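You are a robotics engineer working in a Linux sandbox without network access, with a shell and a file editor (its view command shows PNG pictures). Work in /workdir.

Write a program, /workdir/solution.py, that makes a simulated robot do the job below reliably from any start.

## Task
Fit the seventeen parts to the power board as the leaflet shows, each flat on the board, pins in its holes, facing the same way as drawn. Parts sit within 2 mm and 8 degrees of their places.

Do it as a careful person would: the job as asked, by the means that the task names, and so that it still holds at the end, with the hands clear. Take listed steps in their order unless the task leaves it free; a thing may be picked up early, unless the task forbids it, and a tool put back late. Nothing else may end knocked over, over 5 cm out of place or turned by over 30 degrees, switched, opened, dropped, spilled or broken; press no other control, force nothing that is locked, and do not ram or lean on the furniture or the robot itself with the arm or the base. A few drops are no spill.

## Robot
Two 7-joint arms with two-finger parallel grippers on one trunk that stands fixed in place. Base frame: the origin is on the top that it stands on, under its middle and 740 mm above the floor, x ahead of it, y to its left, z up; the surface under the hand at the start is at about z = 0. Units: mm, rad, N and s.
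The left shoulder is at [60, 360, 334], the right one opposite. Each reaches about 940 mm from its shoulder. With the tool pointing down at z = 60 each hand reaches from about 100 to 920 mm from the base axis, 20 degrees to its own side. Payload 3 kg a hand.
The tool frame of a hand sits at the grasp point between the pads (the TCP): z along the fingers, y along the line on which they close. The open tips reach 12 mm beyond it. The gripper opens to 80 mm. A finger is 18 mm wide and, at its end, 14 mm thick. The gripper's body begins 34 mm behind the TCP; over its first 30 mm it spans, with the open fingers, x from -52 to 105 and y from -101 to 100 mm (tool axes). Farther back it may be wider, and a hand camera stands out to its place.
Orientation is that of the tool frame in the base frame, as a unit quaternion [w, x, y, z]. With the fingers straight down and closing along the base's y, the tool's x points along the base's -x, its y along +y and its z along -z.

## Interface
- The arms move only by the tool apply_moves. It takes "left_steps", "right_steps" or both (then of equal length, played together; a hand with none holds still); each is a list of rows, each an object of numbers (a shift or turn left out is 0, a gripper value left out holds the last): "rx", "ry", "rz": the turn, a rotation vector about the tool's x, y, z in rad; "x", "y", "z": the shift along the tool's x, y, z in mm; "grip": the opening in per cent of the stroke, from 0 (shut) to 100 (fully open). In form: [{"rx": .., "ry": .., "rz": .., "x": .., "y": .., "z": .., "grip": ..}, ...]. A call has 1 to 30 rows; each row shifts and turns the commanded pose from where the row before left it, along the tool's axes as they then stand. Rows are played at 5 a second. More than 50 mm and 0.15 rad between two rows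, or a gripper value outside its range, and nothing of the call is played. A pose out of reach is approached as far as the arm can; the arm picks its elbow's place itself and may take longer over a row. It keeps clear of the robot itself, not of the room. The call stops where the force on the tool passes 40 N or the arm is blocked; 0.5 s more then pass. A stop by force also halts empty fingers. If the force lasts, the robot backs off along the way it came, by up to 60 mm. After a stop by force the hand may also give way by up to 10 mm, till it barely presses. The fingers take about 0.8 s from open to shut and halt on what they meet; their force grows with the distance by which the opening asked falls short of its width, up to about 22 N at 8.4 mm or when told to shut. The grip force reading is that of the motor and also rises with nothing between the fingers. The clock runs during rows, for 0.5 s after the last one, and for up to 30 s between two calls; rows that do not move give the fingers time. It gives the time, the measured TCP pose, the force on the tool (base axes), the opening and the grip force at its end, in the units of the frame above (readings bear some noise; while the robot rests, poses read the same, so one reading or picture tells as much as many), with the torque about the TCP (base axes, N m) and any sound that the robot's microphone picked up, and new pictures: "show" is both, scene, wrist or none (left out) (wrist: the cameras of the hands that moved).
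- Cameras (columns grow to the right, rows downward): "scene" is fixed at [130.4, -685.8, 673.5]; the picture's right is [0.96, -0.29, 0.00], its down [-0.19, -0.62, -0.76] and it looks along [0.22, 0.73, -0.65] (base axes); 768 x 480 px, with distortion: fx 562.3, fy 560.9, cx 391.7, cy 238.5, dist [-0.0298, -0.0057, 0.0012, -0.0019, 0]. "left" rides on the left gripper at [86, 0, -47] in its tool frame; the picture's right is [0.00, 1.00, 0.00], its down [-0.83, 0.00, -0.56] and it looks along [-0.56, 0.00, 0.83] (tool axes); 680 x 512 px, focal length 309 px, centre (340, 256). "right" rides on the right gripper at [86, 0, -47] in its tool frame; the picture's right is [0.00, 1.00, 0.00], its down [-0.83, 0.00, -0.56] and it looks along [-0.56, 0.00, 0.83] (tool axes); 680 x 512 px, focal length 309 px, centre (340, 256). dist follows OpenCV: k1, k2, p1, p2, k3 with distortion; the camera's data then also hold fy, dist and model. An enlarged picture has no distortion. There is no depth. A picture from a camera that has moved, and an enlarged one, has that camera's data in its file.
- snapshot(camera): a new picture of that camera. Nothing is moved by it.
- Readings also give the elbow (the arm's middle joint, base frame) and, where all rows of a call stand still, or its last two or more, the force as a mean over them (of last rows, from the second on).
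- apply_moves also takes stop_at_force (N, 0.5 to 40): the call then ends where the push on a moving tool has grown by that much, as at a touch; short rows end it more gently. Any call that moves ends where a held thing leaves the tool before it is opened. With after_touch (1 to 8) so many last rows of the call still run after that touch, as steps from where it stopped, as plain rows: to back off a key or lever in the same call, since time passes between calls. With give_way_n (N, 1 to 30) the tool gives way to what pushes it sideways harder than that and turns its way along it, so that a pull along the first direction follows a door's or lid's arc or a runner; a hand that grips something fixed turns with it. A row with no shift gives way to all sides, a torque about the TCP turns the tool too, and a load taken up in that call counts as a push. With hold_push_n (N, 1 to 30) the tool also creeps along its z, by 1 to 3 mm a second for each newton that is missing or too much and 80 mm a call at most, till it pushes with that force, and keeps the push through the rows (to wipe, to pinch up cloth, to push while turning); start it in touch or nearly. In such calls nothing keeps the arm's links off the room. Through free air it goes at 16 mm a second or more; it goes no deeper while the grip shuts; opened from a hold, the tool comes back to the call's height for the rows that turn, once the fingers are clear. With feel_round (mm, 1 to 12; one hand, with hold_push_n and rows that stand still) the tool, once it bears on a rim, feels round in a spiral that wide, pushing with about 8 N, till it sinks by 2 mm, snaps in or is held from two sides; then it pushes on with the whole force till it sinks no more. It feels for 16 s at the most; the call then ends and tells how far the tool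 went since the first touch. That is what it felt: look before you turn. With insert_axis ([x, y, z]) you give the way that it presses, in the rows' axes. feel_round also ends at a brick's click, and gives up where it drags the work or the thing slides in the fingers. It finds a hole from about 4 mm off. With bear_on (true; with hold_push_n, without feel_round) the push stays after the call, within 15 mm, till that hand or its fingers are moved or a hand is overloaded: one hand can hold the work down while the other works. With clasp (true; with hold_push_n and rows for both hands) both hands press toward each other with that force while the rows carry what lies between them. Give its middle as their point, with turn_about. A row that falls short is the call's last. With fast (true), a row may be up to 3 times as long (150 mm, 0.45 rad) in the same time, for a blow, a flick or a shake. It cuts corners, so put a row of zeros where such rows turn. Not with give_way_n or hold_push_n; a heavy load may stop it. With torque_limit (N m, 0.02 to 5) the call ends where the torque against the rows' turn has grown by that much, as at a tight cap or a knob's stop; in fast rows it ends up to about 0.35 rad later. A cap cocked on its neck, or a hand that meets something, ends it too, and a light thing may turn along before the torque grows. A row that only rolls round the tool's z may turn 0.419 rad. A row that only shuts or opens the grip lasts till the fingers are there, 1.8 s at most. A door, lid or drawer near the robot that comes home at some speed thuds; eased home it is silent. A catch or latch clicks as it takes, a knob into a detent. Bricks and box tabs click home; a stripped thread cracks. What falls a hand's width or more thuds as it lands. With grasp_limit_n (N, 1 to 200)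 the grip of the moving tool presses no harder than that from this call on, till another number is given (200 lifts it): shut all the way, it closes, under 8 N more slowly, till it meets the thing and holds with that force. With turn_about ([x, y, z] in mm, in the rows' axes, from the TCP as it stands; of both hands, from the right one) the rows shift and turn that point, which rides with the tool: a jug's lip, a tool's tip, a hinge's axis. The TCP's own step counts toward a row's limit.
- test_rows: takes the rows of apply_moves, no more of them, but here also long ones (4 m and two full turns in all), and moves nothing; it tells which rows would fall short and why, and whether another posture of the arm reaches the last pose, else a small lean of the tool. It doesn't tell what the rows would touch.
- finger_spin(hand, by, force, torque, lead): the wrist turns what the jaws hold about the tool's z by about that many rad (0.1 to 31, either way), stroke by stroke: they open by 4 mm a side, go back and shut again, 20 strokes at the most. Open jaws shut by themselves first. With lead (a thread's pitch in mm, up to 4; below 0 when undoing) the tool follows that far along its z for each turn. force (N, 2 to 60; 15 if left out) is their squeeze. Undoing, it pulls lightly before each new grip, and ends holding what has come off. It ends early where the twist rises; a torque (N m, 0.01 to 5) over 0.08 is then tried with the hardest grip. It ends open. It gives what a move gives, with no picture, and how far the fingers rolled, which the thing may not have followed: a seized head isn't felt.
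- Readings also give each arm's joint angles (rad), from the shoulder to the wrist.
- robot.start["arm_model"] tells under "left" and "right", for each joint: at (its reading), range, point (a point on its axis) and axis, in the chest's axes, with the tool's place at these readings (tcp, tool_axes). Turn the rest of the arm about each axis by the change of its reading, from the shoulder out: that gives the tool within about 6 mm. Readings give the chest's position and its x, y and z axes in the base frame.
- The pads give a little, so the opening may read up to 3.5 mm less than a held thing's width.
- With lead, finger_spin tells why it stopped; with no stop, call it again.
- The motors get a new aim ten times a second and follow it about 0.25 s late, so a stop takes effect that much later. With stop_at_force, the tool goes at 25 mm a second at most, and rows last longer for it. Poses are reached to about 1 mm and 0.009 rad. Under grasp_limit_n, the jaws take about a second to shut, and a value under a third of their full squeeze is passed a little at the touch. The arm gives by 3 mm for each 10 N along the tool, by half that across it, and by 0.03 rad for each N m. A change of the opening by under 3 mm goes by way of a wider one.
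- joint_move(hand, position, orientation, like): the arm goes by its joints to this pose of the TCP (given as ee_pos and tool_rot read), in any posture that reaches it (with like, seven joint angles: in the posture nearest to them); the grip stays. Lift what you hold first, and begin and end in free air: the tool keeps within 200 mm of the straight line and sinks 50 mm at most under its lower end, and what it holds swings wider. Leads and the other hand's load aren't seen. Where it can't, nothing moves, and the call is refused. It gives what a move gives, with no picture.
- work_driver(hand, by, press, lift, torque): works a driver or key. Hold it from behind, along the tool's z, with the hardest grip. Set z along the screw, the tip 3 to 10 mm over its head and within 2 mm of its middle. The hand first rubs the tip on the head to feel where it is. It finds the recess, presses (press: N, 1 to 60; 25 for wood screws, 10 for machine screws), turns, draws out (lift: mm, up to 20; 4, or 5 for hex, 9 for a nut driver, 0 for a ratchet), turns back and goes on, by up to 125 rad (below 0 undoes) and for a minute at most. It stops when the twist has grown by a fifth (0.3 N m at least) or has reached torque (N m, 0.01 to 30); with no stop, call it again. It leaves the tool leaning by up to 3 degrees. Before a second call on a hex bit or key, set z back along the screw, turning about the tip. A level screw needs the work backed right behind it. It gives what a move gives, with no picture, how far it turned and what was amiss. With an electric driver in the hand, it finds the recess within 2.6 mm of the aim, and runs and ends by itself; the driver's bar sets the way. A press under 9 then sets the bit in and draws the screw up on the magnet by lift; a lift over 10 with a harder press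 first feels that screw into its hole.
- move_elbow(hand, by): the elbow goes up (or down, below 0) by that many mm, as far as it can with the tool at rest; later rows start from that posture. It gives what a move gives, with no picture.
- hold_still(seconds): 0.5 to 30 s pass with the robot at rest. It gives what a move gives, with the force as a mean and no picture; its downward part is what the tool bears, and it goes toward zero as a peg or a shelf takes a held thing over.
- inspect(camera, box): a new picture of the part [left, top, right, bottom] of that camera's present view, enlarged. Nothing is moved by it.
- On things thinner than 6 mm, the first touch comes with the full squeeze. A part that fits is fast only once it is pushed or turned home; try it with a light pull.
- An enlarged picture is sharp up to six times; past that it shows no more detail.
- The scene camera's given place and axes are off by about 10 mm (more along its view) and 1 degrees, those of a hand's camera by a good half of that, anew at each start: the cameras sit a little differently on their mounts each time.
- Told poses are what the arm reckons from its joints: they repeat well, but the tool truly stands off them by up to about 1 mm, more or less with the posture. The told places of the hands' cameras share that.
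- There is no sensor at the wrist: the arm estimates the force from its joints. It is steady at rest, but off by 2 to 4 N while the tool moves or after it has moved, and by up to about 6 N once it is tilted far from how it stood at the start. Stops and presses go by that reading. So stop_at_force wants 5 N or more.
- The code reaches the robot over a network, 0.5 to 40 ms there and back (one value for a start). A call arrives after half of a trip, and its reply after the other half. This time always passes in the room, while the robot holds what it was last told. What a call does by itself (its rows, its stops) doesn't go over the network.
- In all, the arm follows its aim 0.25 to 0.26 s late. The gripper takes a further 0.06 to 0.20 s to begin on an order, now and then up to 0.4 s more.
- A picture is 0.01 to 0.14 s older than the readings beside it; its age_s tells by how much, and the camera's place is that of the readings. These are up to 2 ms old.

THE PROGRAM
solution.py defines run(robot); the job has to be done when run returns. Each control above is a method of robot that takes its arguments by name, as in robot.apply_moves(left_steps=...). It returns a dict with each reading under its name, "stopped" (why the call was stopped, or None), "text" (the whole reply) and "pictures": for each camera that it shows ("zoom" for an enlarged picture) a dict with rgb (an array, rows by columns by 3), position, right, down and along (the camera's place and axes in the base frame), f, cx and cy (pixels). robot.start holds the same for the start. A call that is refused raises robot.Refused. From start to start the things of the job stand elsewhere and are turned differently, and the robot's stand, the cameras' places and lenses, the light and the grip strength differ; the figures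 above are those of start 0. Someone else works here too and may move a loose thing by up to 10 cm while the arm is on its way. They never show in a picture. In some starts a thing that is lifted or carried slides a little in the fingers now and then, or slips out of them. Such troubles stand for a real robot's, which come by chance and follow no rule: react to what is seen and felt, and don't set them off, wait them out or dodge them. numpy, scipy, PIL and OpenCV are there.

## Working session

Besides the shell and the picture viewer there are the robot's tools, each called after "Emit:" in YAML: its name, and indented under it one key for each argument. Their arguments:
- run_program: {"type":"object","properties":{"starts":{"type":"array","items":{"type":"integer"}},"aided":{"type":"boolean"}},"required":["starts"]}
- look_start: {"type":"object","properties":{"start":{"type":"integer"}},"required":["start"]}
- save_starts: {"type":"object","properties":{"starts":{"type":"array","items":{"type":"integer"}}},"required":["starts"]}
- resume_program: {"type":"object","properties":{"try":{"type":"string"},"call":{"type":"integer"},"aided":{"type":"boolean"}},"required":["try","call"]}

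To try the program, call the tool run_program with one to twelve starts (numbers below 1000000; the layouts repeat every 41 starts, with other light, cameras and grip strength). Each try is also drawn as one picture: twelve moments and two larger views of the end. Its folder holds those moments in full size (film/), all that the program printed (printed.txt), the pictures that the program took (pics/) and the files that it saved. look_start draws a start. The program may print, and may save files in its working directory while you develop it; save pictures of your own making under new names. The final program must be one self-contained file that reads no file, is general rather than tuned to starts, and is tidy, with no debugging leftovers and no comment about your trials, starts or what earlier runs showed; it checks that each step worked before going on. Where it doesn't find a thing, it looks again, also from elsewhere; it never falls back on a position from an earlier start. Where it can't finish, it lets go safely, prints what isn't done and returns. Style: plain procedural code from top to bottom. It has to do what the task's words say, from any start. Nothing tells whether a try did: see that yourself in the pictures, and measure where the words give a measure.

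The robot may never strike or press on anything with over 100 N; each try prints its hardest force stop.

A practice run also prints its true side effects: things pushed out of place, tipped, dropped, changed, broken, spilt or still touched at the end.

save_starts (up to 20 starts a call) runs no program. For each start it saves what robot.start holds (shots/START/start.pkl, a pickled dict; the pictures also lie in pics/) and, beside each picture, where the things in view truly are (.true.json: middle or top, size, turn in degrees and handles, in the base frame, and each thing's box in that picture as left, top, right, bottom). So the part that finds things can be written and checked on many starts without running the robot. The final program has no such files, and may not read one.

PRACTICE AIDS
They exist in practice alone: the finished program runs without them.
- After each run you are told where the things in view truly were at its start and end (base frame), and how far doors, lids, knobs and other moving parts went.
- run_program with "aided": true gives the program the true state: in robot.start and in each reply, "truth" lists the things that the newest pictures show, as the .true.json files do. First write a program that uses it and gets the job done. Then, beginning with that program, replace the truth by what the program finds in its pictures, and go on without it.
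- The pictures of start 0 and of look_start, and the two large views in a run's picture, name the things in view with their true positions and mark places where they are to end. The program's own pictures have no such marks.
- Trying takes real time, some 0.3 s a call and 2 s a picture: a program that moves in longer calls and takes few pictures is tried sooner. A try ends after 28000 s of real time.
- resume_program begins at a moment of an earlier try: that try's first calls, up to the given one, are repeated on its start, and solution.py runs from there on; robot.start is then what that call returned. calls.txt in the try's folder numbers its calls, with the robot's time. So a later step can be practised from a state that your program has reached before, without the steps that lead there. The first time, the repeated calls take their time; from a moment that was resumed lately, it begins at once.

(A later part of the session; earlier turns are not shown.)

```bash
cd /workdir; cat src/20_arm*
```

```text
# ---------------------------------------------------------------- the arms

# For each joint, its place in the axes of the link before it and the axis that it turns about.
CHAIN = [((0, 0, 0), 2), ((0, 0, 0), 1), ((0, 0, 316), 2), ((82.5, 0, 0), 1), ((-82.5, 0, 384), 2), ((0, 0, 0), 1),
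         ((-88, 0, 207.1), 2)]
JOINT_LOW = np.array([-2.862, -1.728, -2.862, 0.105, -2.862, -0.576, -3.648])
JOINT_HIGH = np.array([2.862, 1.728, 2.862, 3.037, 2.862, 3.124, 2.077])
PARKED = np.array([-0.7, -0.6, 0.0, 2.1, 0.0, 1.64, -0.7])
SWIVELS = np.radians(np.arange(-180, 180, 3))
# Balls round the right arm, whose mirror image the left one is: the link, the place in its axes and the radius.
ARM_BALLS = np.array([(2, 0, 0, -45, 68), (3, 0, 55, 0, 62), (3, 0, -55, 0, 62), (3, -60, 0, 60, 75),
                      (4, 0, 0, -260, 62), (4, 0, 0, -190, 65), (4, 0, 60, -120, 50), (4, 0, 85, -55, 45),
                      (4, 0, 75, 0, 58), (4, 0, 0, 0, 58), (5, -88, 0, -25, 56), (5, -88, 0, 35, 50)], float)
FINGERS_DOWN = np.diag([-1.0, 1.0, -1.0, 1.0])
CAMERA_MOUNT = frame((86, 0, -48), Rotation.from_euler("xyz", (-34.2, 0, 90), degrees=True).as_rotvec())
FULL_OPENING = 80.0
PAD_HALF_WIDTH, PAD_BACK, PAD_TIP = 9.0, -7.0, 12.0


def joint_senses(hand):
    return np.array([-SIDE[hand] if axis == 2 else 1 for _, axis in CHAIN])


def links(hand, joints):
    """The poses of the seven links; the last one is the tool's."""
    angles = np.asarray(joints, float) * joint_senses(hand)
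    pose, poses = frame((60, 360 * SIDE[hand], 334)), []
    for index, (place, axis) in enumerate(CHAIN):
        one, two = (axis + 1) % 3, (axis + 2) % 3
        step = np.zeros(angles.shape[:-1] + (4, 4))
        step[..., one, one] = step[..., two, two] = np.cos(angles[..., index])
        step[..., two, one] = np.sin(angles[..., index])
        step[..., one, two] = -step[..., two, one]
        step[..., axis, axis] = step[..., 3, 3] = 1
        step[..., :3, 3] = place
        pose = pose @ step
        poses.append(pose)
    return np.stack(poses, -3)


def joint_room(joints):
    return np.minimum(joints - JOINT_LOW, JOINT_HIGH - joints)


def in_range(joints):
    middle = (JOINT_LOW + JOINT_HIGH) / 2
    return (joints - middle + np.pi) % (2 * np.pi) - np.pi + middle


def solve_near(hand, goals, joints):
    """Joint angles for the tool poses, near the given ones, and which of them are good."""
    for _ in range(7):
        poses = links(hand, joints)
        tip = poses[:, 6]
        axes = np.stack([poses[:, i, :3, axis] for i, (_, axis) in enumerate(CHAIN)], 1) * joint_senses(hand)[:, None]
        rates = np.concatenate([np.cross(axes, tip[:, None, :3, 3] - poses[:, :, :3, 3]) / 300, axes], 2)
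        error = np.hstack([(goals - tip)[:, :3, 3] / 300, turn_of(goals[:, :3, :3] @ tip[:, :3, :3].swapaxes(1, 2))])
        change = (rates @ np.linalg.solve(rates.swapaxes(1, 2) @ rates + 0.002 * np.eye(6), error[..., None]))[..., 0]
        joints = joints + change / np.maximum(np.abs(change).max(1, keepdims=True) / 0.5, 1)
    return joints, (length(error) < 0.01) & (joint_room(joints).min(1) > 0.05)


def solve_all(hand, goals):
    """For each tool pose, the joint angles with the wrist in steps all round the tool's axis; NaN where there are none."""
    x, y, z = apply(inverse(goals), (60, 360 * SIDE[hand], 334)).T[..., None]
    roll = SWIVELS - np.arctan2(y, x)
    # The shoulder's place from the wrist: in the axes of the link after the wrist, then in those of the forearm.
    x, y, z = np.hypot(x, y) * np.cos(SWIVELS) - 88, np.hypot(x, y) * np.sin(SWIVELS), z + 207.1
    upper, fore = complex(316, 82.5), complex(384, 82.5)
    with np.errstate(invalid="ignore"):
        bend = np.arccos((x ** 2 + y ** 2 + z ** 2 - abs(upper) ** 2 - abs(fore) ** 2) / abs(2 * upper * fore))
        bend += np.angle(upper * fore)
        back = -upper * np.exp(-1j * bend) - fore.conjugate()
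        twist = np.arcsin(-y / back.imag)
    twist = np.stack([twist, np.pi - twist])
    pitch = np.arctan2(back.imag * np.cos(twist), back.real) - np.arctan2(x, z)
    joints = in_range(np.stack(np.broadcast_arrays(0, 0, 0, bend, twist, pitch, roll), -1) * joint_senses(hand))
    branch, goal, swivel = np.nonzero(joint_room(joints).min(-1) > 0)
    turns = goals[goal, :3, :3] @ links(hand, joints[branch, goal, swivel])[:, 6, :3, :3].swapaxes(1, 2)
    found = np.full((len(goals), 2, 2, len(SWIVELS), 7), np.nan)
    for index, sign in enumerate((1, -1)):
        shoulder = np.c_[np.arctan2(sign * turns[:, 1, 2], sign * turns[:, 0, 2]),
                         sign * np.arccos(np.clip(turns[:, 2, 2], -1, 1)),
                         np.arctan2(sign * turns[:, 2, 1], -sign * turns[:, 2, 0])] * joint_senses(hand)[:3]
        found[goal, index, branch, swivel] = np.c_[shoulder, joints[branch, goal, swivel, 3:]]
    return found.reshape(len(goals), -1, 7)


def finger_boxes(opening, width=None):
    """Boxes round both fingers in the tool's axes, over their way from the opening to the width."""
    outer, inner = opening / 2, (opening if width is None else width) / 2
    boxes = []
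    for side in spin(2, [0, np.pi]):
        slant = side @ frame((0, outer + 12.8, -14.7), (36 * DEGREE, 0, 0))
        boxes += [box((-PAD_HALF_WIDTH, PAD_HALF_WIDTH), (inner, outer + 14.3), (PAD_BACK, PAD_TIP), side),
                  box((-10, 10), (-6, 6), (-12, 8), slant, 0.5),
                  box((-11, 11), (outer + 10.5, outer + 25.5), (-35, -22), side, 1.0)]
    return boxes


def hand_boxes(opening, width=None):
    """Boxes round the fingers, the gripper's body and the camera in the tool's axes."""
    stalk = frame((91.5, 0, -66.5), (0, -34 * DEGREE, 0))
    return finger_boxes(opening, width) + [
        box((-18, 18), (-103, 103), (-62, -35.5), margin=4.0), box((-30, 30), (-103, 103), (-105, -55), margin=5.0),
        box((-52, -30), (-16, 16), (-82, -44.5), margin=2.5), box((-75, 12), (-12.5, 12.5), (-12, 12), stalk, 2.5),
        box((-25, 25), (-75, 75), (-140, -120), margin=25.0)]


def arm_gaps(hand, joints, boxes):
    """The least gap between the arm's links and the boxes, for each set of joint angles."""
    poses = links(hand, joints)[:, ARM_BALLS[:, 0].astype(int)]
    centres = (poses[..., :3, :3] @ (ARM_BALLS[:, 1:4] * (1, -SIDE[hand], 1))[..., None])[..., 0] + poses[..., :3, 3]
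    return (point_gaps(centres, boxes).min(-1) - ARM_BALLS[:, 4]).min(-1)


def furniture():
    """Boxes round the table, the wall behind it, the stand, the arms' feet and the room that the arms leave them."""
    boxes = [box((-400, 1200), (-1500, 1500), (-100, 0)), box((cell.wall, 1200), (-1500, 1500), (0, 2000)),
             box((-30, 30), (-30, 30), (0, 28), margin=22.0), box((-110, 73), (-27, 27), (90, 108), margin=3.0),
             box((-15, 15), (-15, 15), (0, 1500), margin=12.0)]
    for hand in HANDS:
        foot = frame((60, 360 * SIDE[hand], 0))
        boxes += [box((-80, 0), (-4, 4), (0, 40), foot, 74.0), box((-150, -20), (-95, 95), (0, 25), foot),
                  box((0, 0), (0, 0), (0, 334), foot, 66.0), box((0, 0), (0, 0), (0, 334), foot, 100.0),
                  box((0, 0), (0, 0), (300, 350), foot, 133.0)]
    return boxes


def all_but(part):
    return [thing for thing in cell.fixtures + cell.parts if thing is not part]


def obstacles(part=None):
    """Boxes round all that is known to be there, but for the given part."""
    return furniture() + cell.unknown + [(thing.pose @ pose, half, margin + thing.doubt)
                                         for thing in all_but(part) for pose, half, margin in BOUNDS[thing.kind]]


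def postures(hand, goals, boxes, before=None):
    """For each tool pose, the best joint angles that keep the arm clear, and their cost; infinite where none do."""
    before = joints_of(hand) if before is None else before
    found = solve_all(hand, goals)
    unchecked = np.isfinite(found[..., 0])
    joints, costs = found[unchecked], np.full(unchecked.shape, np.inf)
    strain = np.where(joint_room(joints) > 0.07, 25 * np.maximum(0.35 - joint_room(joints), 0) ** 2, np.inf).sum(1)
    costs[unchecked] = (strain + 0.5 * np.abs(joints - before).max(1) + 0.6 * np.abs(joints[:, 4])
                        + 8 * np.maximum(1.0 - joints[:, 3], 0) + np.maximum(np.abs(joints[:, :5:2]) - 1.5, 0) @ (3, 3, 8))
    for ranked in np.argsort(costs, 1).T:
        best = np.where(unchecked, np.inf, costs).min(1)
        open_goals = np.nonzero(costs[np.arange(len(goals)), ranked] < best)[0]
        if not len(open_goals):
            break
        at = open_goals, ranked[open_goals]
        gaps = arm_gaps(hand, found[at], boxes)
        costs[at] += np.where((gaps > 15) & (found[at][:, 3] > 0.65), 0.1 * np.maximum(32 - gaps, 0), np.inf)
        unchecked[at] = False
    joints, costs = found[np.arange(len(goals)), costs.argmin(1)], costs.min(1)
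    for distance, angle in (apart(goals, pose) for pose in cell.barred[hand]):
        costs += 12 * np.exp(-(distance / 60) ** 2 - (angle / 0.6) ** 2)
    other_foot = length(apply(goals, (0, 0, -60))[:, :2] - (60, -360 * SIDE[hand]))
    return joints, costs + np.maximum(270 - other_foot, 0) / 8


# ---------------------------------------------------------------- moving

def tool(hand):
    """The tool's pose as it was last read."""
    w, x, y, z = cell.reading[hand + "_tool_rot"]
    return frame(cell.reading[hand + "_ee_pos"], Rotation.from_quat((x, y, z, w)).as_rotvec())


def joints_of(hand):
    return np.array(cell.reading[hand + "_joint angles"], float)


def width_of(hand):
    return cell.reading[hand + "_grip_width"]


def settle(hand, goal):
    """Notes what the arm is now aiming at, and tells whether it got to the goal."""
    distance, angle = apart(tool(hand), goal)
    arrived = not cell.reading["stopped"] and distance < 4 and angle < 0.04
    cell.aim[hand] = goal if arrived else tool(hand)
    return arrived


def rows_between(start, goal, step):
    turn, shift = turn_of(inverse(start) @ goal), goal[:3, 3] - start[:3, 3]
    count = int(min(np.ceil(max(length(shift) / step, length(turn) / 0.12, 1)), 30))
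    rows = []
    for index in range(count):
        axes = (start @ frame(turn=turn * index / count))[:3, :3]
        rows.append(dict(zip(("x", "y", "z", "rx", "ry", "rz"), (np.r_[shift @ axes, turn] / count).tolist())))
    return rows


def slide(hand, goal, step=35.0, **options):
    """Moves the tool in a straight line, and tells whether it got there."""
    cell.reading = cell.robot.apply_moves(**{hand + "_steps": rows_between(cell.aim[hand], goal, step)}, **options)
    return settle(hand, goal)


def set_grip(hand, opening):
    row = {"grip": float(np.clip(100 * opening / FULL_OPENING, 0, 100))}
    cell.reading = cell.robot.apply_moves(**{hand + "_steps": [row]})
    settle(hand, cell.aim[hand])


def clearances(hand, joints):
    """The least gap round the arm, the hand and what it holds in each posture."""
    load = cell.load[hand]
    boxes, riders = obstacles(load), hand_boxes(width_of(hand))
    if load is not None:
        riders += [(load.in_hand @ pose, half, 4.0) for pose, half, _ in BOUNDS[load.kind]]
    return np.minimum(box_gaps(links(hand, joints)[:, 6], riders, boxes).min(1), arm_gaps(hand, joints, boxes) + 3)


def is_clear(hand, start, end):
    """Whether the straight way between two postures keeps off everything, or draws away from it at its ends."""
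    swing = np.abs(end - start).max()
    share = np.linspace(0, 1, int(swing / 0.07) + 6)
    gaps = clearances(hand, start + share[:, None] * (end - start))
    needed = np.minimum(gaps[0] + 15 * swing * share, gaps[-1] + 15 * swing * (1 - share)) - 2
    return np.all(gaps > np.minimum(needed, 16))


def low_way(hand, end):
    """Postures a short way apart, in which the tool keeps near the straight line and no higher than it needs to."""
    start = joints_of(hand)
    first, last = links(hand, [start, end])[:, 6, :3, 3]
    share = np.linspace(0, 1, int(max(length(last - first) / 75, np.abs(end - start).max() / 0.6)) + 2)[:, None]
    joints, line = start + share * (end - start), first + share * (last - first)
    least = min(*clearances(hand, [start, end]), 18) - 2
    for rise, bulge in itertools.product((0, 25, 50, 90, 150), (0, 0.5, 1)):
        goals = links(hand, joints)[:, 6]
        goals[:, :3, 3] = line + (goals[:, :3, 3] - line) * (bulge, bulge, 0) + (0, 0, rise)
        way, good = solve_near(hand, goals, joints)
        way = [start, *way, end] if rise else list(way)
        if good.all() and clearances(hand, way).min() > least and all(is_clear(hand, *leg) for leg in zip(way, way[1:])):
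            return way[1:]
    return None


def shortest_way(hand, nodes):
    """The quickest clear way from the first of the postures to the second, by way of any others."""
    times, clear = np.abs(nodes[:, None] - nodes).max(2) + 0.5, set()
    for _ in range(400):
        totals, previous = dijkstra(times, indices=1, return_predecessors=True)
        if totals[0] == np.inf:
            break
        route = [0]
        while route[-1] != 1:
            leg = route[-1], previous[route[-1]]
            if leg not in clear and not is_clear(hand, *nodes[list(leg)]):
                times[leg] = times[leg[::-1]] = 0
                break
            clear.add(leg)
            route.append(leg[1])
        else:
            return list(nodes[route[1:]])
    return None


def find_way(hand, end):
    """Postures to pass, so that the hand and what it holds get to the end without touching anything."""
    ends = np.array([joints_of(hand), end])
    poses = links(hand, ends)[:, 6]
    outward = unit((poses[:, :3, 3] - (60, 360 * SIDE[hand], 0)) * (1, 1, 0))
    lifts = [frame(outward * out + (0, 0, up)) @ poses for out, up in ((0, 70), (0, 200), (60, 50), (160, 200))]
    lifted, good = solve_near(hand, np.concatenate(lifts), np.tile(ends, (len(lifts), 1)))
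    headings = [*np.clip(ends[:, 0] + 0.6 * ends[:, 2], -1.2, 0.9), 0.0]
    stops = np.array([*lifted[good], *[(heading, -0.45, 0, 2.15, 0, 1.45, roll) for heading in headings for roll in ends[:, 6]]])
    for scatter in ([0], [0, 0.15, 0.3, 0.5]):
        tried = np.concatenate([stops + cell.random.normal(size=stops.shape) * spread for spread in scatter])
        way = shortest_way(hand, np.r_[ends, tried[(clearances(hand, tried) > 14) & (joint_room(tried).min(1) > 0.05)]])
        if way:
            return way
    return None


def swing_to(hand, end):
    """Goes straight to a posture by the joints, in stages where the tool would stray far from a straight line."""
    share = np.linspace(0, 1, 9)[:, None]
    joints = joints_of(hand) + share * (end - joints_of(hand))
    poses = links(hand, joints)[:, 6]
    path = poses[:, :3, 3]
    strays = length(path - path[0] - share * (path[-1] - path[0])).max() > 160
    if not strays and path[:, 2].min() > min(path[0, 2], path[-1, 2]) - 35:
        x, y, z, w = Rotation.from_matrix(poses[-1, :3, :3]).as_quat().tolist()
        try:
            cell.reading = cell.robot.joint_move(hand=hand, position=path[-1].tolist(), orientation=[w, x, y, z],
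                                                 like=end.tolist())
            return settle(hand, poses[-1])
        except cell.robot.Refused:
            if np.abs(end - joints[0]).max() < 0.7:
                return False
    return swing_to(hand, joints[4]) and swing_to(hand, end)


def travel(hand, end):
    """Takes the arm to a posture through free air, low and slowly if it holds a part; tells whether it got there."""
    way = cell.load[hand] and low_way(hand, end) or find_way(hand, end)
    if way and all(swing_to(hand, posture) for posture in way):
        return True
    if not cell.reading["stopped"]:
        cell.barred[hand].append(links(hand, end)[6])
    return False


def park(hand):
    return apart(tool(hand), links(hand, PARKED)[6])[0] < 10 or travel(hand, PARKED)


def go(hand, end):
    """Takes the other arm out of the way and this one to a posture."""
    return park(HANDS[1 - HANDS.index(hand)]) and travel(hand, end)


def draw_back(hand):
    """Lifts the hand over all that stands on the table and brings it in toward its shoulder."""
    goal = cell.aim[hand].copy()
    goal[2, 3] = max(goal[2, 3], 430)
    slide(hand, goal)
    outward = np.r_[goal[:2, 3] - (60, 360 * SIDE[hand]), 0]
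    slide(hand, frame(unit(outward) * 400 - outward) @ goal)
```

```bash
cd /workdir; cat src/30_models* src/40_vision*
```

```text
# ---------------------------------------------------------------- what the things look like

def holes_for(places):
    return np.array([(x + dx, y + dy, 0.0) for kind, x, y in places for dx, dy in PINS[kind]]).reshape(-1, 3)


def block(paint, xs, ys, zs):
    """A box-shaped solid; a single number stands for a width about the middle."""
    return paint, grid(*[(-span / 2, span / 2) if np.isscalar(span) else span for span in (xs, ys, zs)])


def drum(paint, rings, centre=(0, 0), angles=np.arange(0, 360, 15)):
    """An upright round solid through rings given as radius and height."""
    return paint, np.array([(centre[0] + radius * np.cos(angle), centre[1] + radius * np.sin(angle), height)
                            for radius, height in rings for angle in np.radians(angles)])


def ring_piece(paint, first, last, half_depth, half_width):
    """The piece of the choke's upright ring between two angles from its top."""
    section = drum(paint, [(1, 0)], angles=np.arange(0, 360, 30))[1] * (half_depth, half_width, 0) + (7.6, 0, 0)
    ends = frame((0, 0, 14.25)) @ spin(1, np.radians([first - 90, last - 90]))
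    return paint, apply(ends, section).reshape(-1, 3)


def cushion(paint, width, depth, zs, rim):
    """A box-shaped solid with its edges taken off."""
    inner = (width - 2 * rim, depth - 2 * rim, (zs[0] + rim, zs[1] - rim))
    spans = [(width, *inner[1:]), (inner[0], depth, inner[2]), (*inner[:2], zs)]
    return paint, np.vstack([block(paint, *span)[1] for span in spans])


LEAFLET_LEAN = spin(1, 31 * DEGREE)
LEAFLET_DRAWINGS = [(90, 190, 202, 247), (-22, 67, 197, 250), (-202, -122, 205, 242), (70, 157, 97, 137),
                    (-42, 67, 105, 157), (-155, -75, 100, 137), (70, 157, 8, 32), (-45, 45, 32, 70), (-186, -85, 18, 79)]
SOLIDS = {
    "buzzer": [drum("black", [(8.5, 0), (8.5, 11.9)]), drum("any", [(1.6, 10), (1.6, 11.95)])],
    "white socket": [block("ivory", 22, 9.8, (0, 12.8)), block("any", 20, 7.8, (11, 12.85))],
    "red socket": [block("red", 14, 9.8, (0, 12.8)), block("any", 12, 7.8, (11, 12.85))],
    "terminal block": [block("green", 22.8, 12.9, (0, 17))]
    + [block("black", (x - 2.3, x + 2.3), (-6.5, -4), (2.9, 9.4)) for x in (-7.5, 0, 7.5)]
    + [drum("metal", [(2.7, 15), (2.7, 17.05)], (x, 0), np.arange(0, 360, 30)) for x in (-7.5, 0, 7.5)],
    "relay": [block("black", 15.5, 28.7, (0, 16.8)), block("white", 15.2, (9.6, 14.1), (15, 16.85)),
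              block("print", 13, (-11, 7), (15, 16.85))],
    "choke": [block("cream", 22, 15.8, (0, 2.7))]
    + [ring_piece("enamel", first, first + 32, 2.8, 2.8) for first in (-32, 0, 148, 180)]
    + [ring_piece("copper", side + first, side + first + 31, 4.0, 6.5)
       for side in (0, 180) for first in (31, 60, 89, 118)],
    "film capacitor": [block("yellow", 11.3, 25.8, (0, 20.9))],
    "transformer": [block("black", 30.9, 23.7, (0, 6.6)), block("black", 34.7, 11.9, (6.6, 31.4)),
                    cushion("yellow", 22.3, 25.4, (9, 28.3), 1.2), drum("dot", [(2.3, 25), (2.3, 28.4)], (-6, 10.2))],
    "can capacitor": [drum("blue", [(10.2, 0), (11, 1.1), (11, 30.6), (10, 32)]),
                      drum("metal", [(8.7, 30), (8.7, 32.05)]),
                      drum("white", [(11.08, 4.9), (11.08, 30.7), (10.1, 32.1), (6.4, 4.9), (6.4, 32.1)],
                           angles=np.linspace(-119, -61, 5))],
    "heat sink": [block("metal", 34, 2.8, (0, 37.8)), block("black", 10, (-5.5, 0), (6, 15))]
    + [block("metal", (x - 0.65, x + 0.65), 13.7, (0, 37.8)) for x in (-16.9, -12.75, -8.6, 8.6, 12.75, 16.9)],
    "board": [block("black", 284, 160, (-24, -12)), block("board", 236, 144, (-12, 0))],
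    "pad": [block("metal", 166, 159, (-18, -8)), block("foam", 160, 153, (-13, 0))],
    "leaflet": [(paint, apply(LEAFLET_LEAN, corners)) for paint, corners in [block("paper", (0, 1), 424, (3, 305))]
                + [block("drawing", (-0.2, 0.5), span[:2], span[2:]) for span in LEAFLET_DRAWINGS]],
}
TELLING_PAINTS = {"pin": 2.5, "dot": 3.0, "white": 2.0}
ROUND_KINDS = ("buzzer", "can capacitor")
POLAR_KINDS = ("terminal block", "relay", "transformer", "can capacitor", "heat sink")
SIZES = {kind: np.ptp(np.vstack([corners for _, corners in SOLIDS[kind]]), axis=0) for kind in SOLIDS}
MIDDLES = {kind: np.array([0, 0, SIZES[kind][2] / 2 * (kind in PINS)]) for kind in SOLIDS}

# Boxes that the hands keep out of, in each thing's own axes.
BOUNDS = {kind: [(frame(MIDDLES[kind]), SIZES[kind] / 2, 0.0)] for kind in PINS}
BOUNDS["board"] = [box((-142, 142), (-80, 80), (-24, -12)), box((-126, 126), (-72, 72), (-12, 0))] + [
    box((x - 3, x + 3), (y - 3, y + 3), (-12, -5), margin=2.5) for x, y in grid((-133, 133), (-66, 66))] + [
    box((side * 108, side * 126), (-72, 72), (0, 2)) for side in (1, -1)]
BOUNDS["pad"] = [box((-83, 83), (-79.5, 79.5), (-18, -8)), box((-80, 80), (-76.5, 76.5), (-18, 0))]
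BOUNDS["leaflet"] = [box((0, 3), (-212, 212), (0, 305), LEAFLET_LEAN), box((0, 190), (-212, 212), (0, 2))]

# For each paint: the hue and how far it strays (degrees), then the ranges of saturation and of brightness.
PAINTS = {
    "any": (0, 180, 0.0, 1.0, 0.0, 99.0), "pin": (0, 180, 0.0, 1.0, 0.0, 99.0),
    "table": (0, 180, 0.0, 0.07, 0.62, 1.2), "foam": (352, 12, 0.2, 0.48, 0.6, 2.5),
    "board": (152, 12, 0.3, 1.0, 0.5, 1.6), "paper": (0, 180, 0.0, 0.25, 0.8, 3.0),
    "drawing": (140, 25, 0.22, 1.0, 0.15, 2.0), "metal": (0, 180, 0.0, 0.25, 0.1, 9.0),
    "black": (0, 180, 0.0, 0.3, 0.0, 0.85), "print": (0, 180, 0.0, 0.25, 0.0, 9.0),
    "white": (0, 180, 0.0, 0.2, 1.15, 9.0), "ivory": (42, 36, 0.11, 0.22, 0.8, 9.0),
    "cream": (35, 22, 0.14, 0.35, 0.45, 9.0), "red": (3, 10, 0.55, 1.0, 0.5, 9.0),
    "dot": (3, 10, 0.55, 1.0, 0.5, 9.0), "green": (116, 20, 0.34, 1.0, 0.4, 9.0),
    "yellow": (44, 8, 0.48, 1.0, 0.5, 9.0), "blue": (224, 14, 0.36, 1.0, 0.3, 9.0),
    "copper": (22, 13, 0.4, 1.0, 0.12, 9.0), "enamel": (132, 25, 0.28, 1.0, 0.12, 9.0),
}
PAINT_NAMES = list(PAINTS)
PAINT_WORTH = np.float32([{"any": 0, "pin": 0, "metal": 0.15, "print": 0.5}.get(name, 1) for name in PAINTS])
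GROUND_BRIGHTNESS = {"table": 1.0, "foam": 1.75, "board": 0.95}


def sphere_points(count):
    """Directions spread evenly over the sphere."""
    height, angle = (np.arange(count) + 0.5) * 2 / count - 1, np.arange(count) * np.pi * (3 - 5 ** 0.5)
    return np.c_[np.sqrt(1 - height ** 2) * np.cos(angle), np.sqrt(1 - height ** 2) * np.sin(angle), height]


DIRECTIONS = sphere_points(400)


def build_model(kind):
    """Points spread over the faces and along the edges of a thing's solids, and the planes that bound them."""
    pins = [drum("pin", [(0.55, 1), (0.55, -3.3), (0.1, -PIN_LENGTH)], pin, np.arange(0, 360, 45))
            for pin in PINS.get(kind, [])]
    spacing = 0.6 if kind in PINS else 4.0
    planes, faces, edges = [], [], []
    for paint, corners in SOLIDS[kind] + pins:
        hull, weight = ConvexHull(corners), TELLING_PAINTS.get(paint, 1)
        planes.append(np.unique(hull.equations.round(5), axis=0))
        triangles, normals = corners[hull.simplices], hull.equations[:, :3]
        sides = triangles[:, 1:] - triangles[:, :1]
        areas = np.cumsum(length(np.cross(sides[:, 0], sides[:, 1])) / 2)
        chosen = np.searchsorted(areas, np.arange(spacing ** 2, areas[-1], 3 * spacing ** 2 / weight))
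        shares = np.outer(np.arange(len(chosen)), (0.7548777, 0.5698403)) % 1
        shares = np.where(shares.sum(1, keepdims=True) > 1, 1 - shares, shares)
        points = triangles[chosen, 0] + np.einsum("ni,nij->nj", shares, sides[chosen])
        faces.append(np.c_[points, normals[chosen], np.full(len(chosen), PAINT_NAMES.index(paint))])
        for (one, corner), two in np.ndenumerate(hull.neighbors):
            bend = normals[one] @ normals[two]
            if one < two and bend < 0.9999 and paint not in ("drawing", "print"):
                start, end = np.delete(triangles[one], corner, 0)
                count = round(length(end - start) * weight / spacing)
                edges += [np.r_[start + (end - start) * (index + 0.5) / count, unit(end - start), normals[one],
                                normals[two], bend < 0.6] for index in range(count)]
    body = np.vstack([corners for _, corners in SOLIDS[kind]])
    edges = np.array(edges)
    body = np.vstack([body[ConvexHull(body).vertices], edges[edges[:, 2] >= 0][::len(edges) // 70 + 1, :3]])
    return SimpleNamespace(planes=np.vstack(planes), starts=np.cumsum([0] + [len(own) for own in planes[:-1]]),
                           faces=np.vstack(faces), edges=edges, body=body, spacing=spacing, sketches={},
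                           tips=np.reshape([(*pin, -PIN_LENGTH) for pin in PINS.get(kind, [])], (-1, 3)))


def in_sight(model, points, eye):
    """Which of the points no solid of the model hides from the eye."""
    rates = unit(eye - points) @ model.planes[:, :3].T + 1e-9
    reach = -(points @ model.planes[:, :3].T + model.planes[:, 3] + 0.02) / rates
    enter = np.maximum.reduceat(np.where(rates < 0, reach, 0), model.starts, 1)
    leave = np.minimum.reduceat(np.where(rates > 0, reach, np.inf), model.starts, 1)
    return (np.maximum(enter, 0) >= leave).all(1)


def outline(model, eye):
    """The edge points that show from the eye, each with its direction."""
    toward = eye - model.edges[:, :3]
    one, two = (model.edges[:, 6:9] * toward).sum(1) > 0, (model.edges[:, 9:12] * toward).sum(1) > 0
    edges = model.edges[(one != two) | (one & (model.edges[:, 12] > 0)), :6]
    return edges[in_sight(model, edges[:, :3], eye)]


def sketch(model, eye, count):
    """So many points on the edges and on the faces that show from the eye, with their whole length and area."""
    edges = outline(model, eye)
    faces = model.faces[((eye - model.faces[:, :3]) * model.faces[:, 3:6]).sum(1) > 0]
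    faces = faces[in_sight(model, faces[:, :3], eye)]
    lengths = np.cumsum(length(np.cross(edges[:, 3:6], unit(eye - edges[:, :3])))) * model.spacing
    # A face that is seen at a glancing angle mirrors what is behind it, so its paint counts for little.
    areas = np.cumsum(np.maximum((faces[:, 3:6] * unit(eye - faces[:, :3])).sum(1) - 0.25, 0)) * 4.5 * model.spacing ** 2
    shares = (np.arange(count) + 0.5) / count
    edges, faces = edges[np.searchsorted(lengths, shares * lengths[-1])], faces[np.searchsorted(areas, shares * areas[-1])]
    return np.c_[edges, faces[:, :3], faces[:, 6], np.tile((lengths[-1], areas[-1]), (count, 1))].astype(np.float32).T


# ---------------------------------------------------------------- pictures

def camera_of(picture):
    return picture.tool @ cell.mounts[picture.hand]


def pixels(picture, points):
    """Where the points show in the picture."""
    local = apply(inverse(camera_of(picture)), points)
    return local[..., :2] / np.maximum(local[..., 2:], 1.0) * picture.focal + picture.centre


def rays(picture, places):
    """The directions, in the base frame, in which the picture's pixels look; each is 1 deep."""
    flat = (np.asarray(places, float) - picture.centre) / picture.focal
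    return np.concatenate([flat, np.ones_like(flat[..., :1])], -1) @ camera_of(picture)[:3, :3].T


def on_level(picture, places, height):
    """The points at that height that the pixels show."""
    eye, directions = camera_of(picture)[:3, 3], rays(picture, places)
    return eye + directions * (height - eye[2]) / np.minimum(directions[..., 2:], -1e-3)


def take_picture(hand, point=None, span=0.0):
    """A picture from the hand's camera: its whole view, or enlarged so that it is span high round the point."""
    picture = SimpleNamespace(hand=hand, tool=tool(hand), opening=width_of(hand), focal=309.0, centre=(340, 256))
    if point is None:
        shot = cell.robot.snapshot(camera=hand)["pictures"][hand]
    else:
        depth = apply(inverse(camera_of(picture)), point)[2]
        half = np.array([340, 256]) * np.clip(picture.focal * span / depth / 512, 1 / 6, 0.99)
        middle = np.clip(pixels(picture, point), half, (680, 512) - half)
        shot = cell.robot.inspect(camera=hand, box=np.r_[middle - half, middle + half].tolist())["pictures"]["zoom"]
    picture.rgb, picture.focal, picture.centre = shot["rgb"], shot["f"], np.array([shot["cx"], shot["cy"]]) - 0.5
    return picture


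def backdrop(view, things):
    """For each pixel, the paint and the distance of the nearest known thing: table, fixture, part or robot."""
    rows, columns = view.rgb.shape[:2]
    places = np.stack(np.meshgrid(np.arange(columns), np.arange(rows)), -1)
    eye, directions = camera_of(view)[:3, 3], unit(rays(view, places)).astype(np.float32)
    distance = eye[2] / np.maximum(-directions[..., 2], 1e-3)
    paints = np.full((rows, columns), PAINT_NAMES.index("table"))
    solids = [(paint, thing.pose, corners) for thing in things for paint, corners in SOLIDS[thing.kind]
              if thing.kind not in PINS]
    boxes = [(thing.pose @ pose, half, 0.7) for thing in things if thing.kind in PINS
             for pose, half, _ in BOUNDS[thing.kind]]
    boxes += [(view.tool @ pose, half, margin + 0.5) for pose, half, margin in finger_boxes(view.opening)]
    boxes += [(pose, half, 0.85 * margin) for pose, half, margin in furniture()[2:] if margin < 100]
    solids += [("any", pose, grid(*zip(-half - margin, half + margin))) for pose, half, margin in boxes]
    for paint, pose, corners in solids:
        corners = apply(pose, corners)
        spots = pixels(view, corners)
        (left, top), (right, bottom) = np.clip([spots.min(0), spots.max(0) + 2], 0, (columns, rows)).astype(int)
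        if left < right and top < bottom:
            window = np.s_[top:bottom, left:right]
            planes = np.unique(ConvexHull(corners - eye).equations.round(4), axis=0).astype(np.float32)
            rates = np.moveaxis(directions[window] @ planes[:, :3].T, 2, 0) + 1e-9
            reach = -planes[:, 3, None, None] / rates
            enter = np.where(rates < 0, reach, 0).max(0)
            hit = (enter > 0) & (enter < np.where(rates > 0, reach, np.inf).min(0)) & (enter < distance[window])
            distance[window][hit], paints[window][hit] = enter[hit], PAINT_NAMES.index(paint)
    return paints, distance


def paint_misses(colours, shade):
    """How far each pixel's colour is from each paint; from 1 on, it is not that paint, even in that deep a shade."""
    hue, saturation, brightness = cv2.split(cv2.cvtColor(colours, cv2.COLOR_RGB2HSV))
    level = np.log(brightness + 0.02)
    misses = []
    for own_hue, stray, pale, deep, dark, light in PAINTS.values():
        miss = np.maximum(float(np.log(dark * shade + 1e-3)) - level, level - float(np.log(light))) / 0.25
        miss = np.maximum(miss, np.maximum(pale - saturation, saturation - deep) / 0.12)
        misses.append(np.maximum(miss, (np.abs(np.abs(np.abs(hue - own_hue) - 180) - 180) - stray) / 10))
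    return np.maximum(np.array(misses, np.float32), 0)


def slopes(colours, blur):
    """The colours' slopes along the columns and the rows, in units of the picture's grain."""
< truncated lines 246-249 >
... grain, down / grain


def edge_field(colours):
    """The thin edges of a picture: their strength times the cosine and the sine of twice their angle."""
    across, down = slopes(colours, 0.7)
    field = np.dstack([(down ** 2 - across ** 2).sum(2), -2 * (across * down).sum(2)])
    strength, angle = np.sqrt(length(field)), np.arctan2(-field[..., 1], -field[..., 0]) / 2
    thin = cv2.Canny(*[np.int16(100 * strength * wave(angle)) for wave in (np.cos, np.sin)], 80, 160, L2gradient=True)
    return (unit(field) * ((thin > 0) * strength ** 2 / (strength ** 2 + 2.0))[..., None]).astype(np.float32)


def prepare(picture, things, point=None, reach=50.0, grain=0.4, lenient=False):
    """A piece of the picture round the point, with its edges and with what speaks for and against each paint."""
    view = SimpleNamespace(**vars(picture))
    if point is not None:
        scale = picture.focal / apply(inverse(camera_of(picture)), point)[2]
        limits = np.array(picture.rgb.shape[1::-1])
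        low = np.clip(pixels(picture, point) - reach * scale, 0, limits - 24).astype(int)
        high = np.clip(pixels(picture, point) + reach * scale, low + 24, limits).astype(int)
        zoom = min(1 / (scale * grain), 1.0)
        view.rgb = cv2.resize(picture.rgb[low[1]:high[1], low[0]:high[0]].astype(np.float32), None, fx=zoom, fy=zoom,
                              interpolation=cv2.INTER_AREA)
        view.focal, view.centre = picture.focal * zoom, (picture.centre - low + 0.5) * zoom - 0.5
    view.paints, view.distance = backdrop(view, things)
    colours = (view.rgb / cell.tints[picture.hand]).astype(np.float32)
    expected = np.array([GROUND_BRIGHTNESS.get(name, 0) for name in PAINTS])[view.paints]
    if (expected > 0).mean() > 0.05:
        colours /= np.float32(np.quantile(colours.max(2)[expected > 0] / expected[expected > 0], 0.55) + 1e-3)
    misses = paint_misses(cv2.GaussianBlur(colours, (0, 0), 0.7), 0.4 if lenient else 1.0)
    matches = np.maximum(1 - misses, 0)
    bare = np.take_along_axis(matches, view.paints[None], 0)
    evidence = matches * (1 - bare) - (1 - matches) * np.clip(misses / 3, bare, 1)
    view.evidence = np.minimum(evidence, PAINT_WORTH[:, None, None])
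    borders = cv2.morphologyEx(view.paints.astype(np.uint8), cv2.MORPH_GRADIENT, np.ones((5, 5)))
    busy = (borders > 0) | ~np.isin(view.paints, [PAINT_NAMES.index(name) for name in ("table", "foam")])
    field = edge_field(colours) * np.where(busy, 0.9 if lenient else 0.5, 1).astype(np.float32)[..., None]
    blurred = [cv2.GaussianBlur(field, (0, 0), blur) * blur * 2.6 for blur in (4.0, 2.0, 1.0)]
    view.fields = [field / np.maximum(length(field), 1)[..., None] for field in blurred]
    view.colours = colours
    return view


# ---------------------------------------------------------------- matching models to pictures

def agreement(kind, poses, views, level):
    """How well the views agree with a thing in each pose, and the most that they could; level 0 is rough, 3 exact."""
    model, middle = cell.models[kind], MIDDLES[kind]
    scores, ideal = np.zeros(len(poses)), np.zeros(len(poses))
    for view in views:
        local = inverse(camera_of(view)) @ poses
        eyes = -np.einsum("nij,ni->nj", local[:, :3, :3], local[:, :3, 3])
        if level == 3:
            drawn = np.array([sketch(model, eye, 500) for eye in eyes])
        else:
            used, which = np.unique(((eyes - middle) @ DIRECTIONS.T).argmax(1), return_inverse=True)
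            for index in set(used) - set(model.sketches):
                model.sketches[index] = sketch(model, middle + 400 * model.spacing * DIRECTIONS[index], 120)
            drawn = np.array([model.sketches[index][:, ::3 - level] for index in used])[which]
        turn, shift = local[:, :3, :3].astype(np.float32), local[:, :3, 3:].astype(np.float32)
        edges, along, faces = turn @ drawn[:, :3] + shift, turn @ drawn[:, 3:6], turn @ drawn[:, 6:9] + shift
        (edge_spots, edge_seen), (face_spots, face_seen) = spots_of(view, edges), spots_of(view, faces)
        right, down = (along[:, :2] * edges[:, 2:] - edges[:, :2] * along[:, 2:]).swapaxes(0, 1)
        field = view.fields[min(level, 2)].reshape(-1, 2).take(edge_spots, 0)
        lined = (field[..., 0] * (right ** 2 - down ** 2) + field[..., 1] * 2 * right * down) / (right ** 2 + down ** 2 + 1e-9)
        paints = drawn[:, 9].astype(np.int32)
        painted = view.evidence.take(paints * view.paints.size + face_spots)
        edge_weight, face_weight = drawn[:, 10, 0], drawn[:, 11, 0] * 0.15 / model.spacing
        scores += edge_weight * ((lined - 0.25) * edge_seen).mean(1) + face_weight * (painted * face_seen).mean(1)
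        shown = 0.3 + 0.7 * np.maximum(edge_seen.mean(1), face_seen.mean(1))
        ideal += shown * (0.75 * edge_weight + face_weight * PAINT_WORTH[paints].mean(1))
    return scores / len(views), ideal / len(views)


def spots_of(view, points):
    """The pixel numbers of points given in the camera's axes, and whether they are in the view and not hidden."""
    rows, columns = view.paints.shape
    scale = np.float32(view.focal) / np.maximum(points[:, 2], 1)
    column = (points[:, 0] * scale + np.float32(view.centre[0] + 0.5)).astype(np.int32)
    row = (points[:, 1] * scale + np.float32(view.centre[1] + 0.5)).astype(np.int32)
    inside = (column > 0) & (column < columns) & (row > 0) & (row < rows)
    spots = (row * columns + column) * inside
    return spots, inside & ((points ** 2).sum(1) < (view.distance.take(spots) + 5) ** 2)


def map_ground():
    """Notes the least and the greatest height of the ground near each mm: for bodies, and for pins, which enter holes."""
    heights = np.zeros((2400, 1000), np.uint8)
    tops = [apply(plate.pose @ pose, half * [(1, 1, 1), (1, -1, 1), (-1, -1, 1), (-1, 1, 1)])
            for plate in cell.fixtures[:3] for pose, half, _ in BOUNDS[plate.kind]]
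    for corners in sorted(tops, key=lambda corners: corners[:, 2].mean()):
        cv2.fillConvexPoly(heights, np.int32(np.round(corners[:, :2] + (200, 1200))), round(corners[:, 2].mean()))
    pierced = heights.copy()
    for plate in cell.fixtures[:3]:
        columns, rows = np.int32(np.round(apply(plate.pose, plate.holes)[:, :2] + (200, 1200))).T
        pierced[rows, columns] = 0
    cell.ground = np.array([[cv2.erode(layer, np.ones((size, size))), cv2.dilate(layer, np.ones((5, 5)))]
                            for layer, size in ((heights, 5), (pierced, 15))])


def ground_at(points, layer=0):
    columns, rows = np.moveaxis(np.clip(points[..., :2] + (200.5, 1200.5), 0, (999, 2399)).astype(int), -1, 0)
    return cell.ground[layer].reshape(2, -1).take(rows * 1000 + columns, 1)


def lowered(kind, poses):
    """The poses moved up or down until the part touches what is under it."""
    if kind not in PINS:
        return poses
    body, pins = apply(poses, cell.models[kind].body), apply(poses, cell.models[kind].tips)
    rises = np.maximum((ground_at(body) - body[..., 2]).max(-1), (ground_at(pins, 1) - pins[..., 2]).max(-1))
    poses = poses.copy()
    poses[:, 2, 3] += np.clip(0, *rises)
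    return poses


def nudged(kind, poses, changes):
    """The poses shifted and turned about the thing's middle, along the base's axes."""
    result = frame(turn=changes[..., 3:]) @ poses
    result[..., :3, 3] += apply(poses, MIDDLES[kind]) + changes[..., :3] - apply(result, MIDDLES[kind])
    return result


def levelled(kind, pose):
    """The pose turned onto the side of the part that it is nearest to lying on."""
    up = pose[:3, np.abs(pose[2, :3]).argmax()]
    axis = np.cross(up * np.sign(up[2]), (0, 0, 1))
    return nudged(kind, pose, np.r_[0, 0, 0, unit(axis) * np.arcsin(length(axis))])


def mismatch(kind, poses, pose):
    """The distance of the middles and the angle between poses, where a half turn that changes nothing doesn't count."""
    first, second = poses @ frame(MIDDLES[kind]), pose @ frame(MIDDLES[kind])
    distance, angle = apart(first, second)
    if kind == "buzzer":
        angle = np.arccos(np.clip(first[..., :3, 2] @ second[:3, 2], -1, 1))
    elif kind not in POLAR_KINDS:
        angle = np.minimum(angle, apart(first, second @ spin(2, np.pi))[1])
    return distance, angle


def quality_of(kind, pose, views):
    return np.divide(*agreement(kind, pose[None], views, 3))[0]


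def lead_of(kind, poses, scores):
    """By how much the best pose beats those that are turned otherwise."""
    return scores.max() - scores[mismatch(kind, poses, poses[scores.argmax()])[1] > 0.5].max(initial=0)


def best_of(kind, poses, views):
    return poses[agreement(kind, poses, views, 3)[0].argmax()]


def best_few(kind, poses, scores, count, distance, angle):
    """The best poses that differ from each other by the distance or the angle."""
    poses, kept = poses[np.argsort(-scores)[:1500]], []
    while len(poses) and len(kept) < count:
        kept.append(poses[0])
        distances, angles = mismatch(kind, poses, poses[0])
        poses = poses[(distances > distance) | (angles > angle)]
    return np.array(kept)


def climb(kind, poses, views, level, spread, rounds, resting=True):
    """Improves each pose by trying ever smaller random changes."""
    for index in range(rounds):
        changes = cell.random.normal(size=(len(poses), 24, 6)) * spread * 0.8 ** index
        changes *= cell.random.random(changes.shape) < 0.6
        changes[:, 0] = 0
        tried = nudged(kind, poses[:, None], changes).reshape(-1, 4, 4)
        tried = lowered(kind, tried) if resting else tried
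        scores = agreement(kind, tried, views, level)[0].reshape(len(poses), -1)
        poses = tried.reshape(len(poses), -1, 4, 4)[np.arange(len(poses)), scores.argmax(1)]
    return poses, scores.max(1)


def search(kind, seeds, views, spread, resting=True):
    """The few poses near the seeds that agree best with the views."""
    seeds = lowered(kind, seeds) if resting else seeds
    poses = best_few(kind, seeds, agreement(kind, seeds, views, 0)[0], 24, 2.5 * spread[0], 0.45)
    poses = best_few(kind, *climb(kind, poses, views, 0, spread, 4, resting), 10, spread[0], 0.25)
    poses = best_few(kind, *climb(kind, poses, views, 1, spread * 0.5, 5, resting), 4, spread[0], 0.25)
    return best_few(kind, *climb(kind, poses, views, 2, spread * 0.25, 4, False), 3, spread[0], 0.25)


def polish(kind, pose, views, slack=(3, 3, 3, 0.2, 0.2, 0.2), reaches=(3, 2, 1.5, 1, 1)):
    """Draws the model's edges onto the nearest edges in the views; slack is how far the given pose may be off."""
    model, total, steps = cell.models[kind], np.zeros(6), np.arange(-7, 7.1, 0.5)
    outlines = [outline(model, apply(inverse(pose), camera_of(view)[:3, 3])) for view in views]
    for reach in reaches:
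        normal = np.diag(1 / np.square(slack))
        pull = -normal @ total
        for view, edges in zip(views, outlines):
            if not hasattr(view, "slopes"):
                view.slopes = slopes(view.colours, 0.7)
            points = apply(pose, edges[:, :3])
            spots = pixels(view, points)
            across = unit(pixels(view, apply(pose, edges[:, :3] + 0.1 * edges[:, 3:])) - spots) @ [(0, 1), (-1, 0)]
            line = (spots[:, None] + steps[:, None] * across[:, None]).astype(np.float32)
            right, down = (cv2.remap(slope, line, None, cv2.INTER_CUBIC) for slope in view.slopes)
            cosine, sine = across.T[:, :, None, None]
            strength = np.maximum(length(right * cosine + down * sine) - length(down * cosine - right * sine), 0)
            before, here, after = strength[:, :-2], strength[:, 1:-1], strength[:, 2:]
            worth = (here > before) * (here >= after) * here ** 2 / (here ** 2 + 6) * np.exp(-(steps[1:-1] / reach) ** 2 / 2)
            at = np.arange(len(points)), worth.argmax(1)
            offsets = steps[1:-1][at[1]] + 0.25 * (after - before)[at] / np.maximum((2 * here - before - after)[at], 1e-6)
            weights = worth[at] * spots_of(view, apply(inverse(camera_of(view)), points).T[None])[1][0] * 0.5
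            moves = np.stack([((pixels(view, points + 0.1 * axis) - spots) * across).sum(1) * 10 for axis in np.eye(3)], 1)
            rates = np.c_[moves, np.cross(points - apply(pose, MIDDLES[kind]), moves)]
            normal += rates.T @ (rates * weights[:, None])
            pull += rates.T @ (np.clip(offsets, -8, 8) * weights)
        change = np.linalg.solve(normal, pull)
        pose, total = nudged(kind, pose, change), total + change
    return pose


def quarter_turns(kind):
    """The ways to turn a part onto another of its sides."""
    turns = frame(turn=Rotation.create_group("O").as_rotvec())
    return np.concatenate([turns @ roll for roll in spin(2, np.radians((0, 30, 60) if kind in ROUND_KINDS else (0,)))])


def fit_part(kind, views, point, reach=10.0, guess=None):
    """The part of that kind near the point as the views show it, with its score and its lead over other poses."""
    middle, turns = frame(MIDDLES[kind]), quarter_turns(kind)
    spread = np.array([2.5, 2.5, 2.5, 0.2, 0.2, 0.2])
    rests = (spin(2, np.radians((0, 22, 45, 68)))[:, None] @ turns).reshape(-1, 4, 4) @ inverse(middle)
    steps = np.linspace(-reach, reach, int(reach / 2.5) + 1)
    seeds = (frame(point + grid(steps, steps, [0]))[:, None] @ rests).reshape(-1, 4, 4)
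    poses = [polish(kind, pose, views) for pose in [*search(kind, seeds, views, spread), guess] if pose is not None]
    best = best_of(kind, np.array(poses), views)
    alike = np.abs(np.abs(turns[:, :3, :3]) @ SIZES[kind] - SIZES[kind]).max(1) < 5.5
    alike = np.abs(turns[:, 2, 2]) > 0.9 if kind in ROUND_KINDS else alike
    flips, scores = climb(kind, best @ middle @ turns[alike] @ inverse(middle), views, 2, spread * 0.3, 3, False)
    others = [*best_few(kind, flips, scores, 4, 3, 0.4), *lowered(kind, levelled(kind, best)[None])]
    poses = np.array(poses + [polish(kind, pose, views) for pose in others])
    scores, ideal = agreement(kind, poses, views, 3)
    hovers = np.abs(lowered(kind, poses) - poses)[:, 2, 3]
    scores -= np.clip(hovers - 2, 0, 5) * 0.05 * ideal
    index = scores.argmax()
    pose, lead = poses[index], lead_of(kind, poses, scores)
    if kind == "can capacitor":
        rolls = pose @ spin(2, np.radians(np.arange(0, 360, 10)))
        merits = agreement(kind, rolls, views, 3)[0]
        pose, lead = polish(kind, rolls[merits.argmax()], views), min(lead, lead_of(kind, rolls, merits))
    shares = sorted(quality_of(kind, pose, [view]) for view in views)
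    quality = np.mean(shares + shares[1:2]) if len(views) > 2 else np.mean(shares + shares[:1]) * (len(views) / 2) ** 2
    if hovers[index] < 4:
        pose = polish(kind, lowered(kind, pose[None])[0], views, (1, 1, 0.06, 0.05, 0.05, 0.05), (3, 2, 1.5, 1))
    return SimpleNamespace(kind=kind, pose=pose, score=scores[index], quality=quality, lead=lead, doubt=0.5, place=None,
                           checked=False, laid=False)
```

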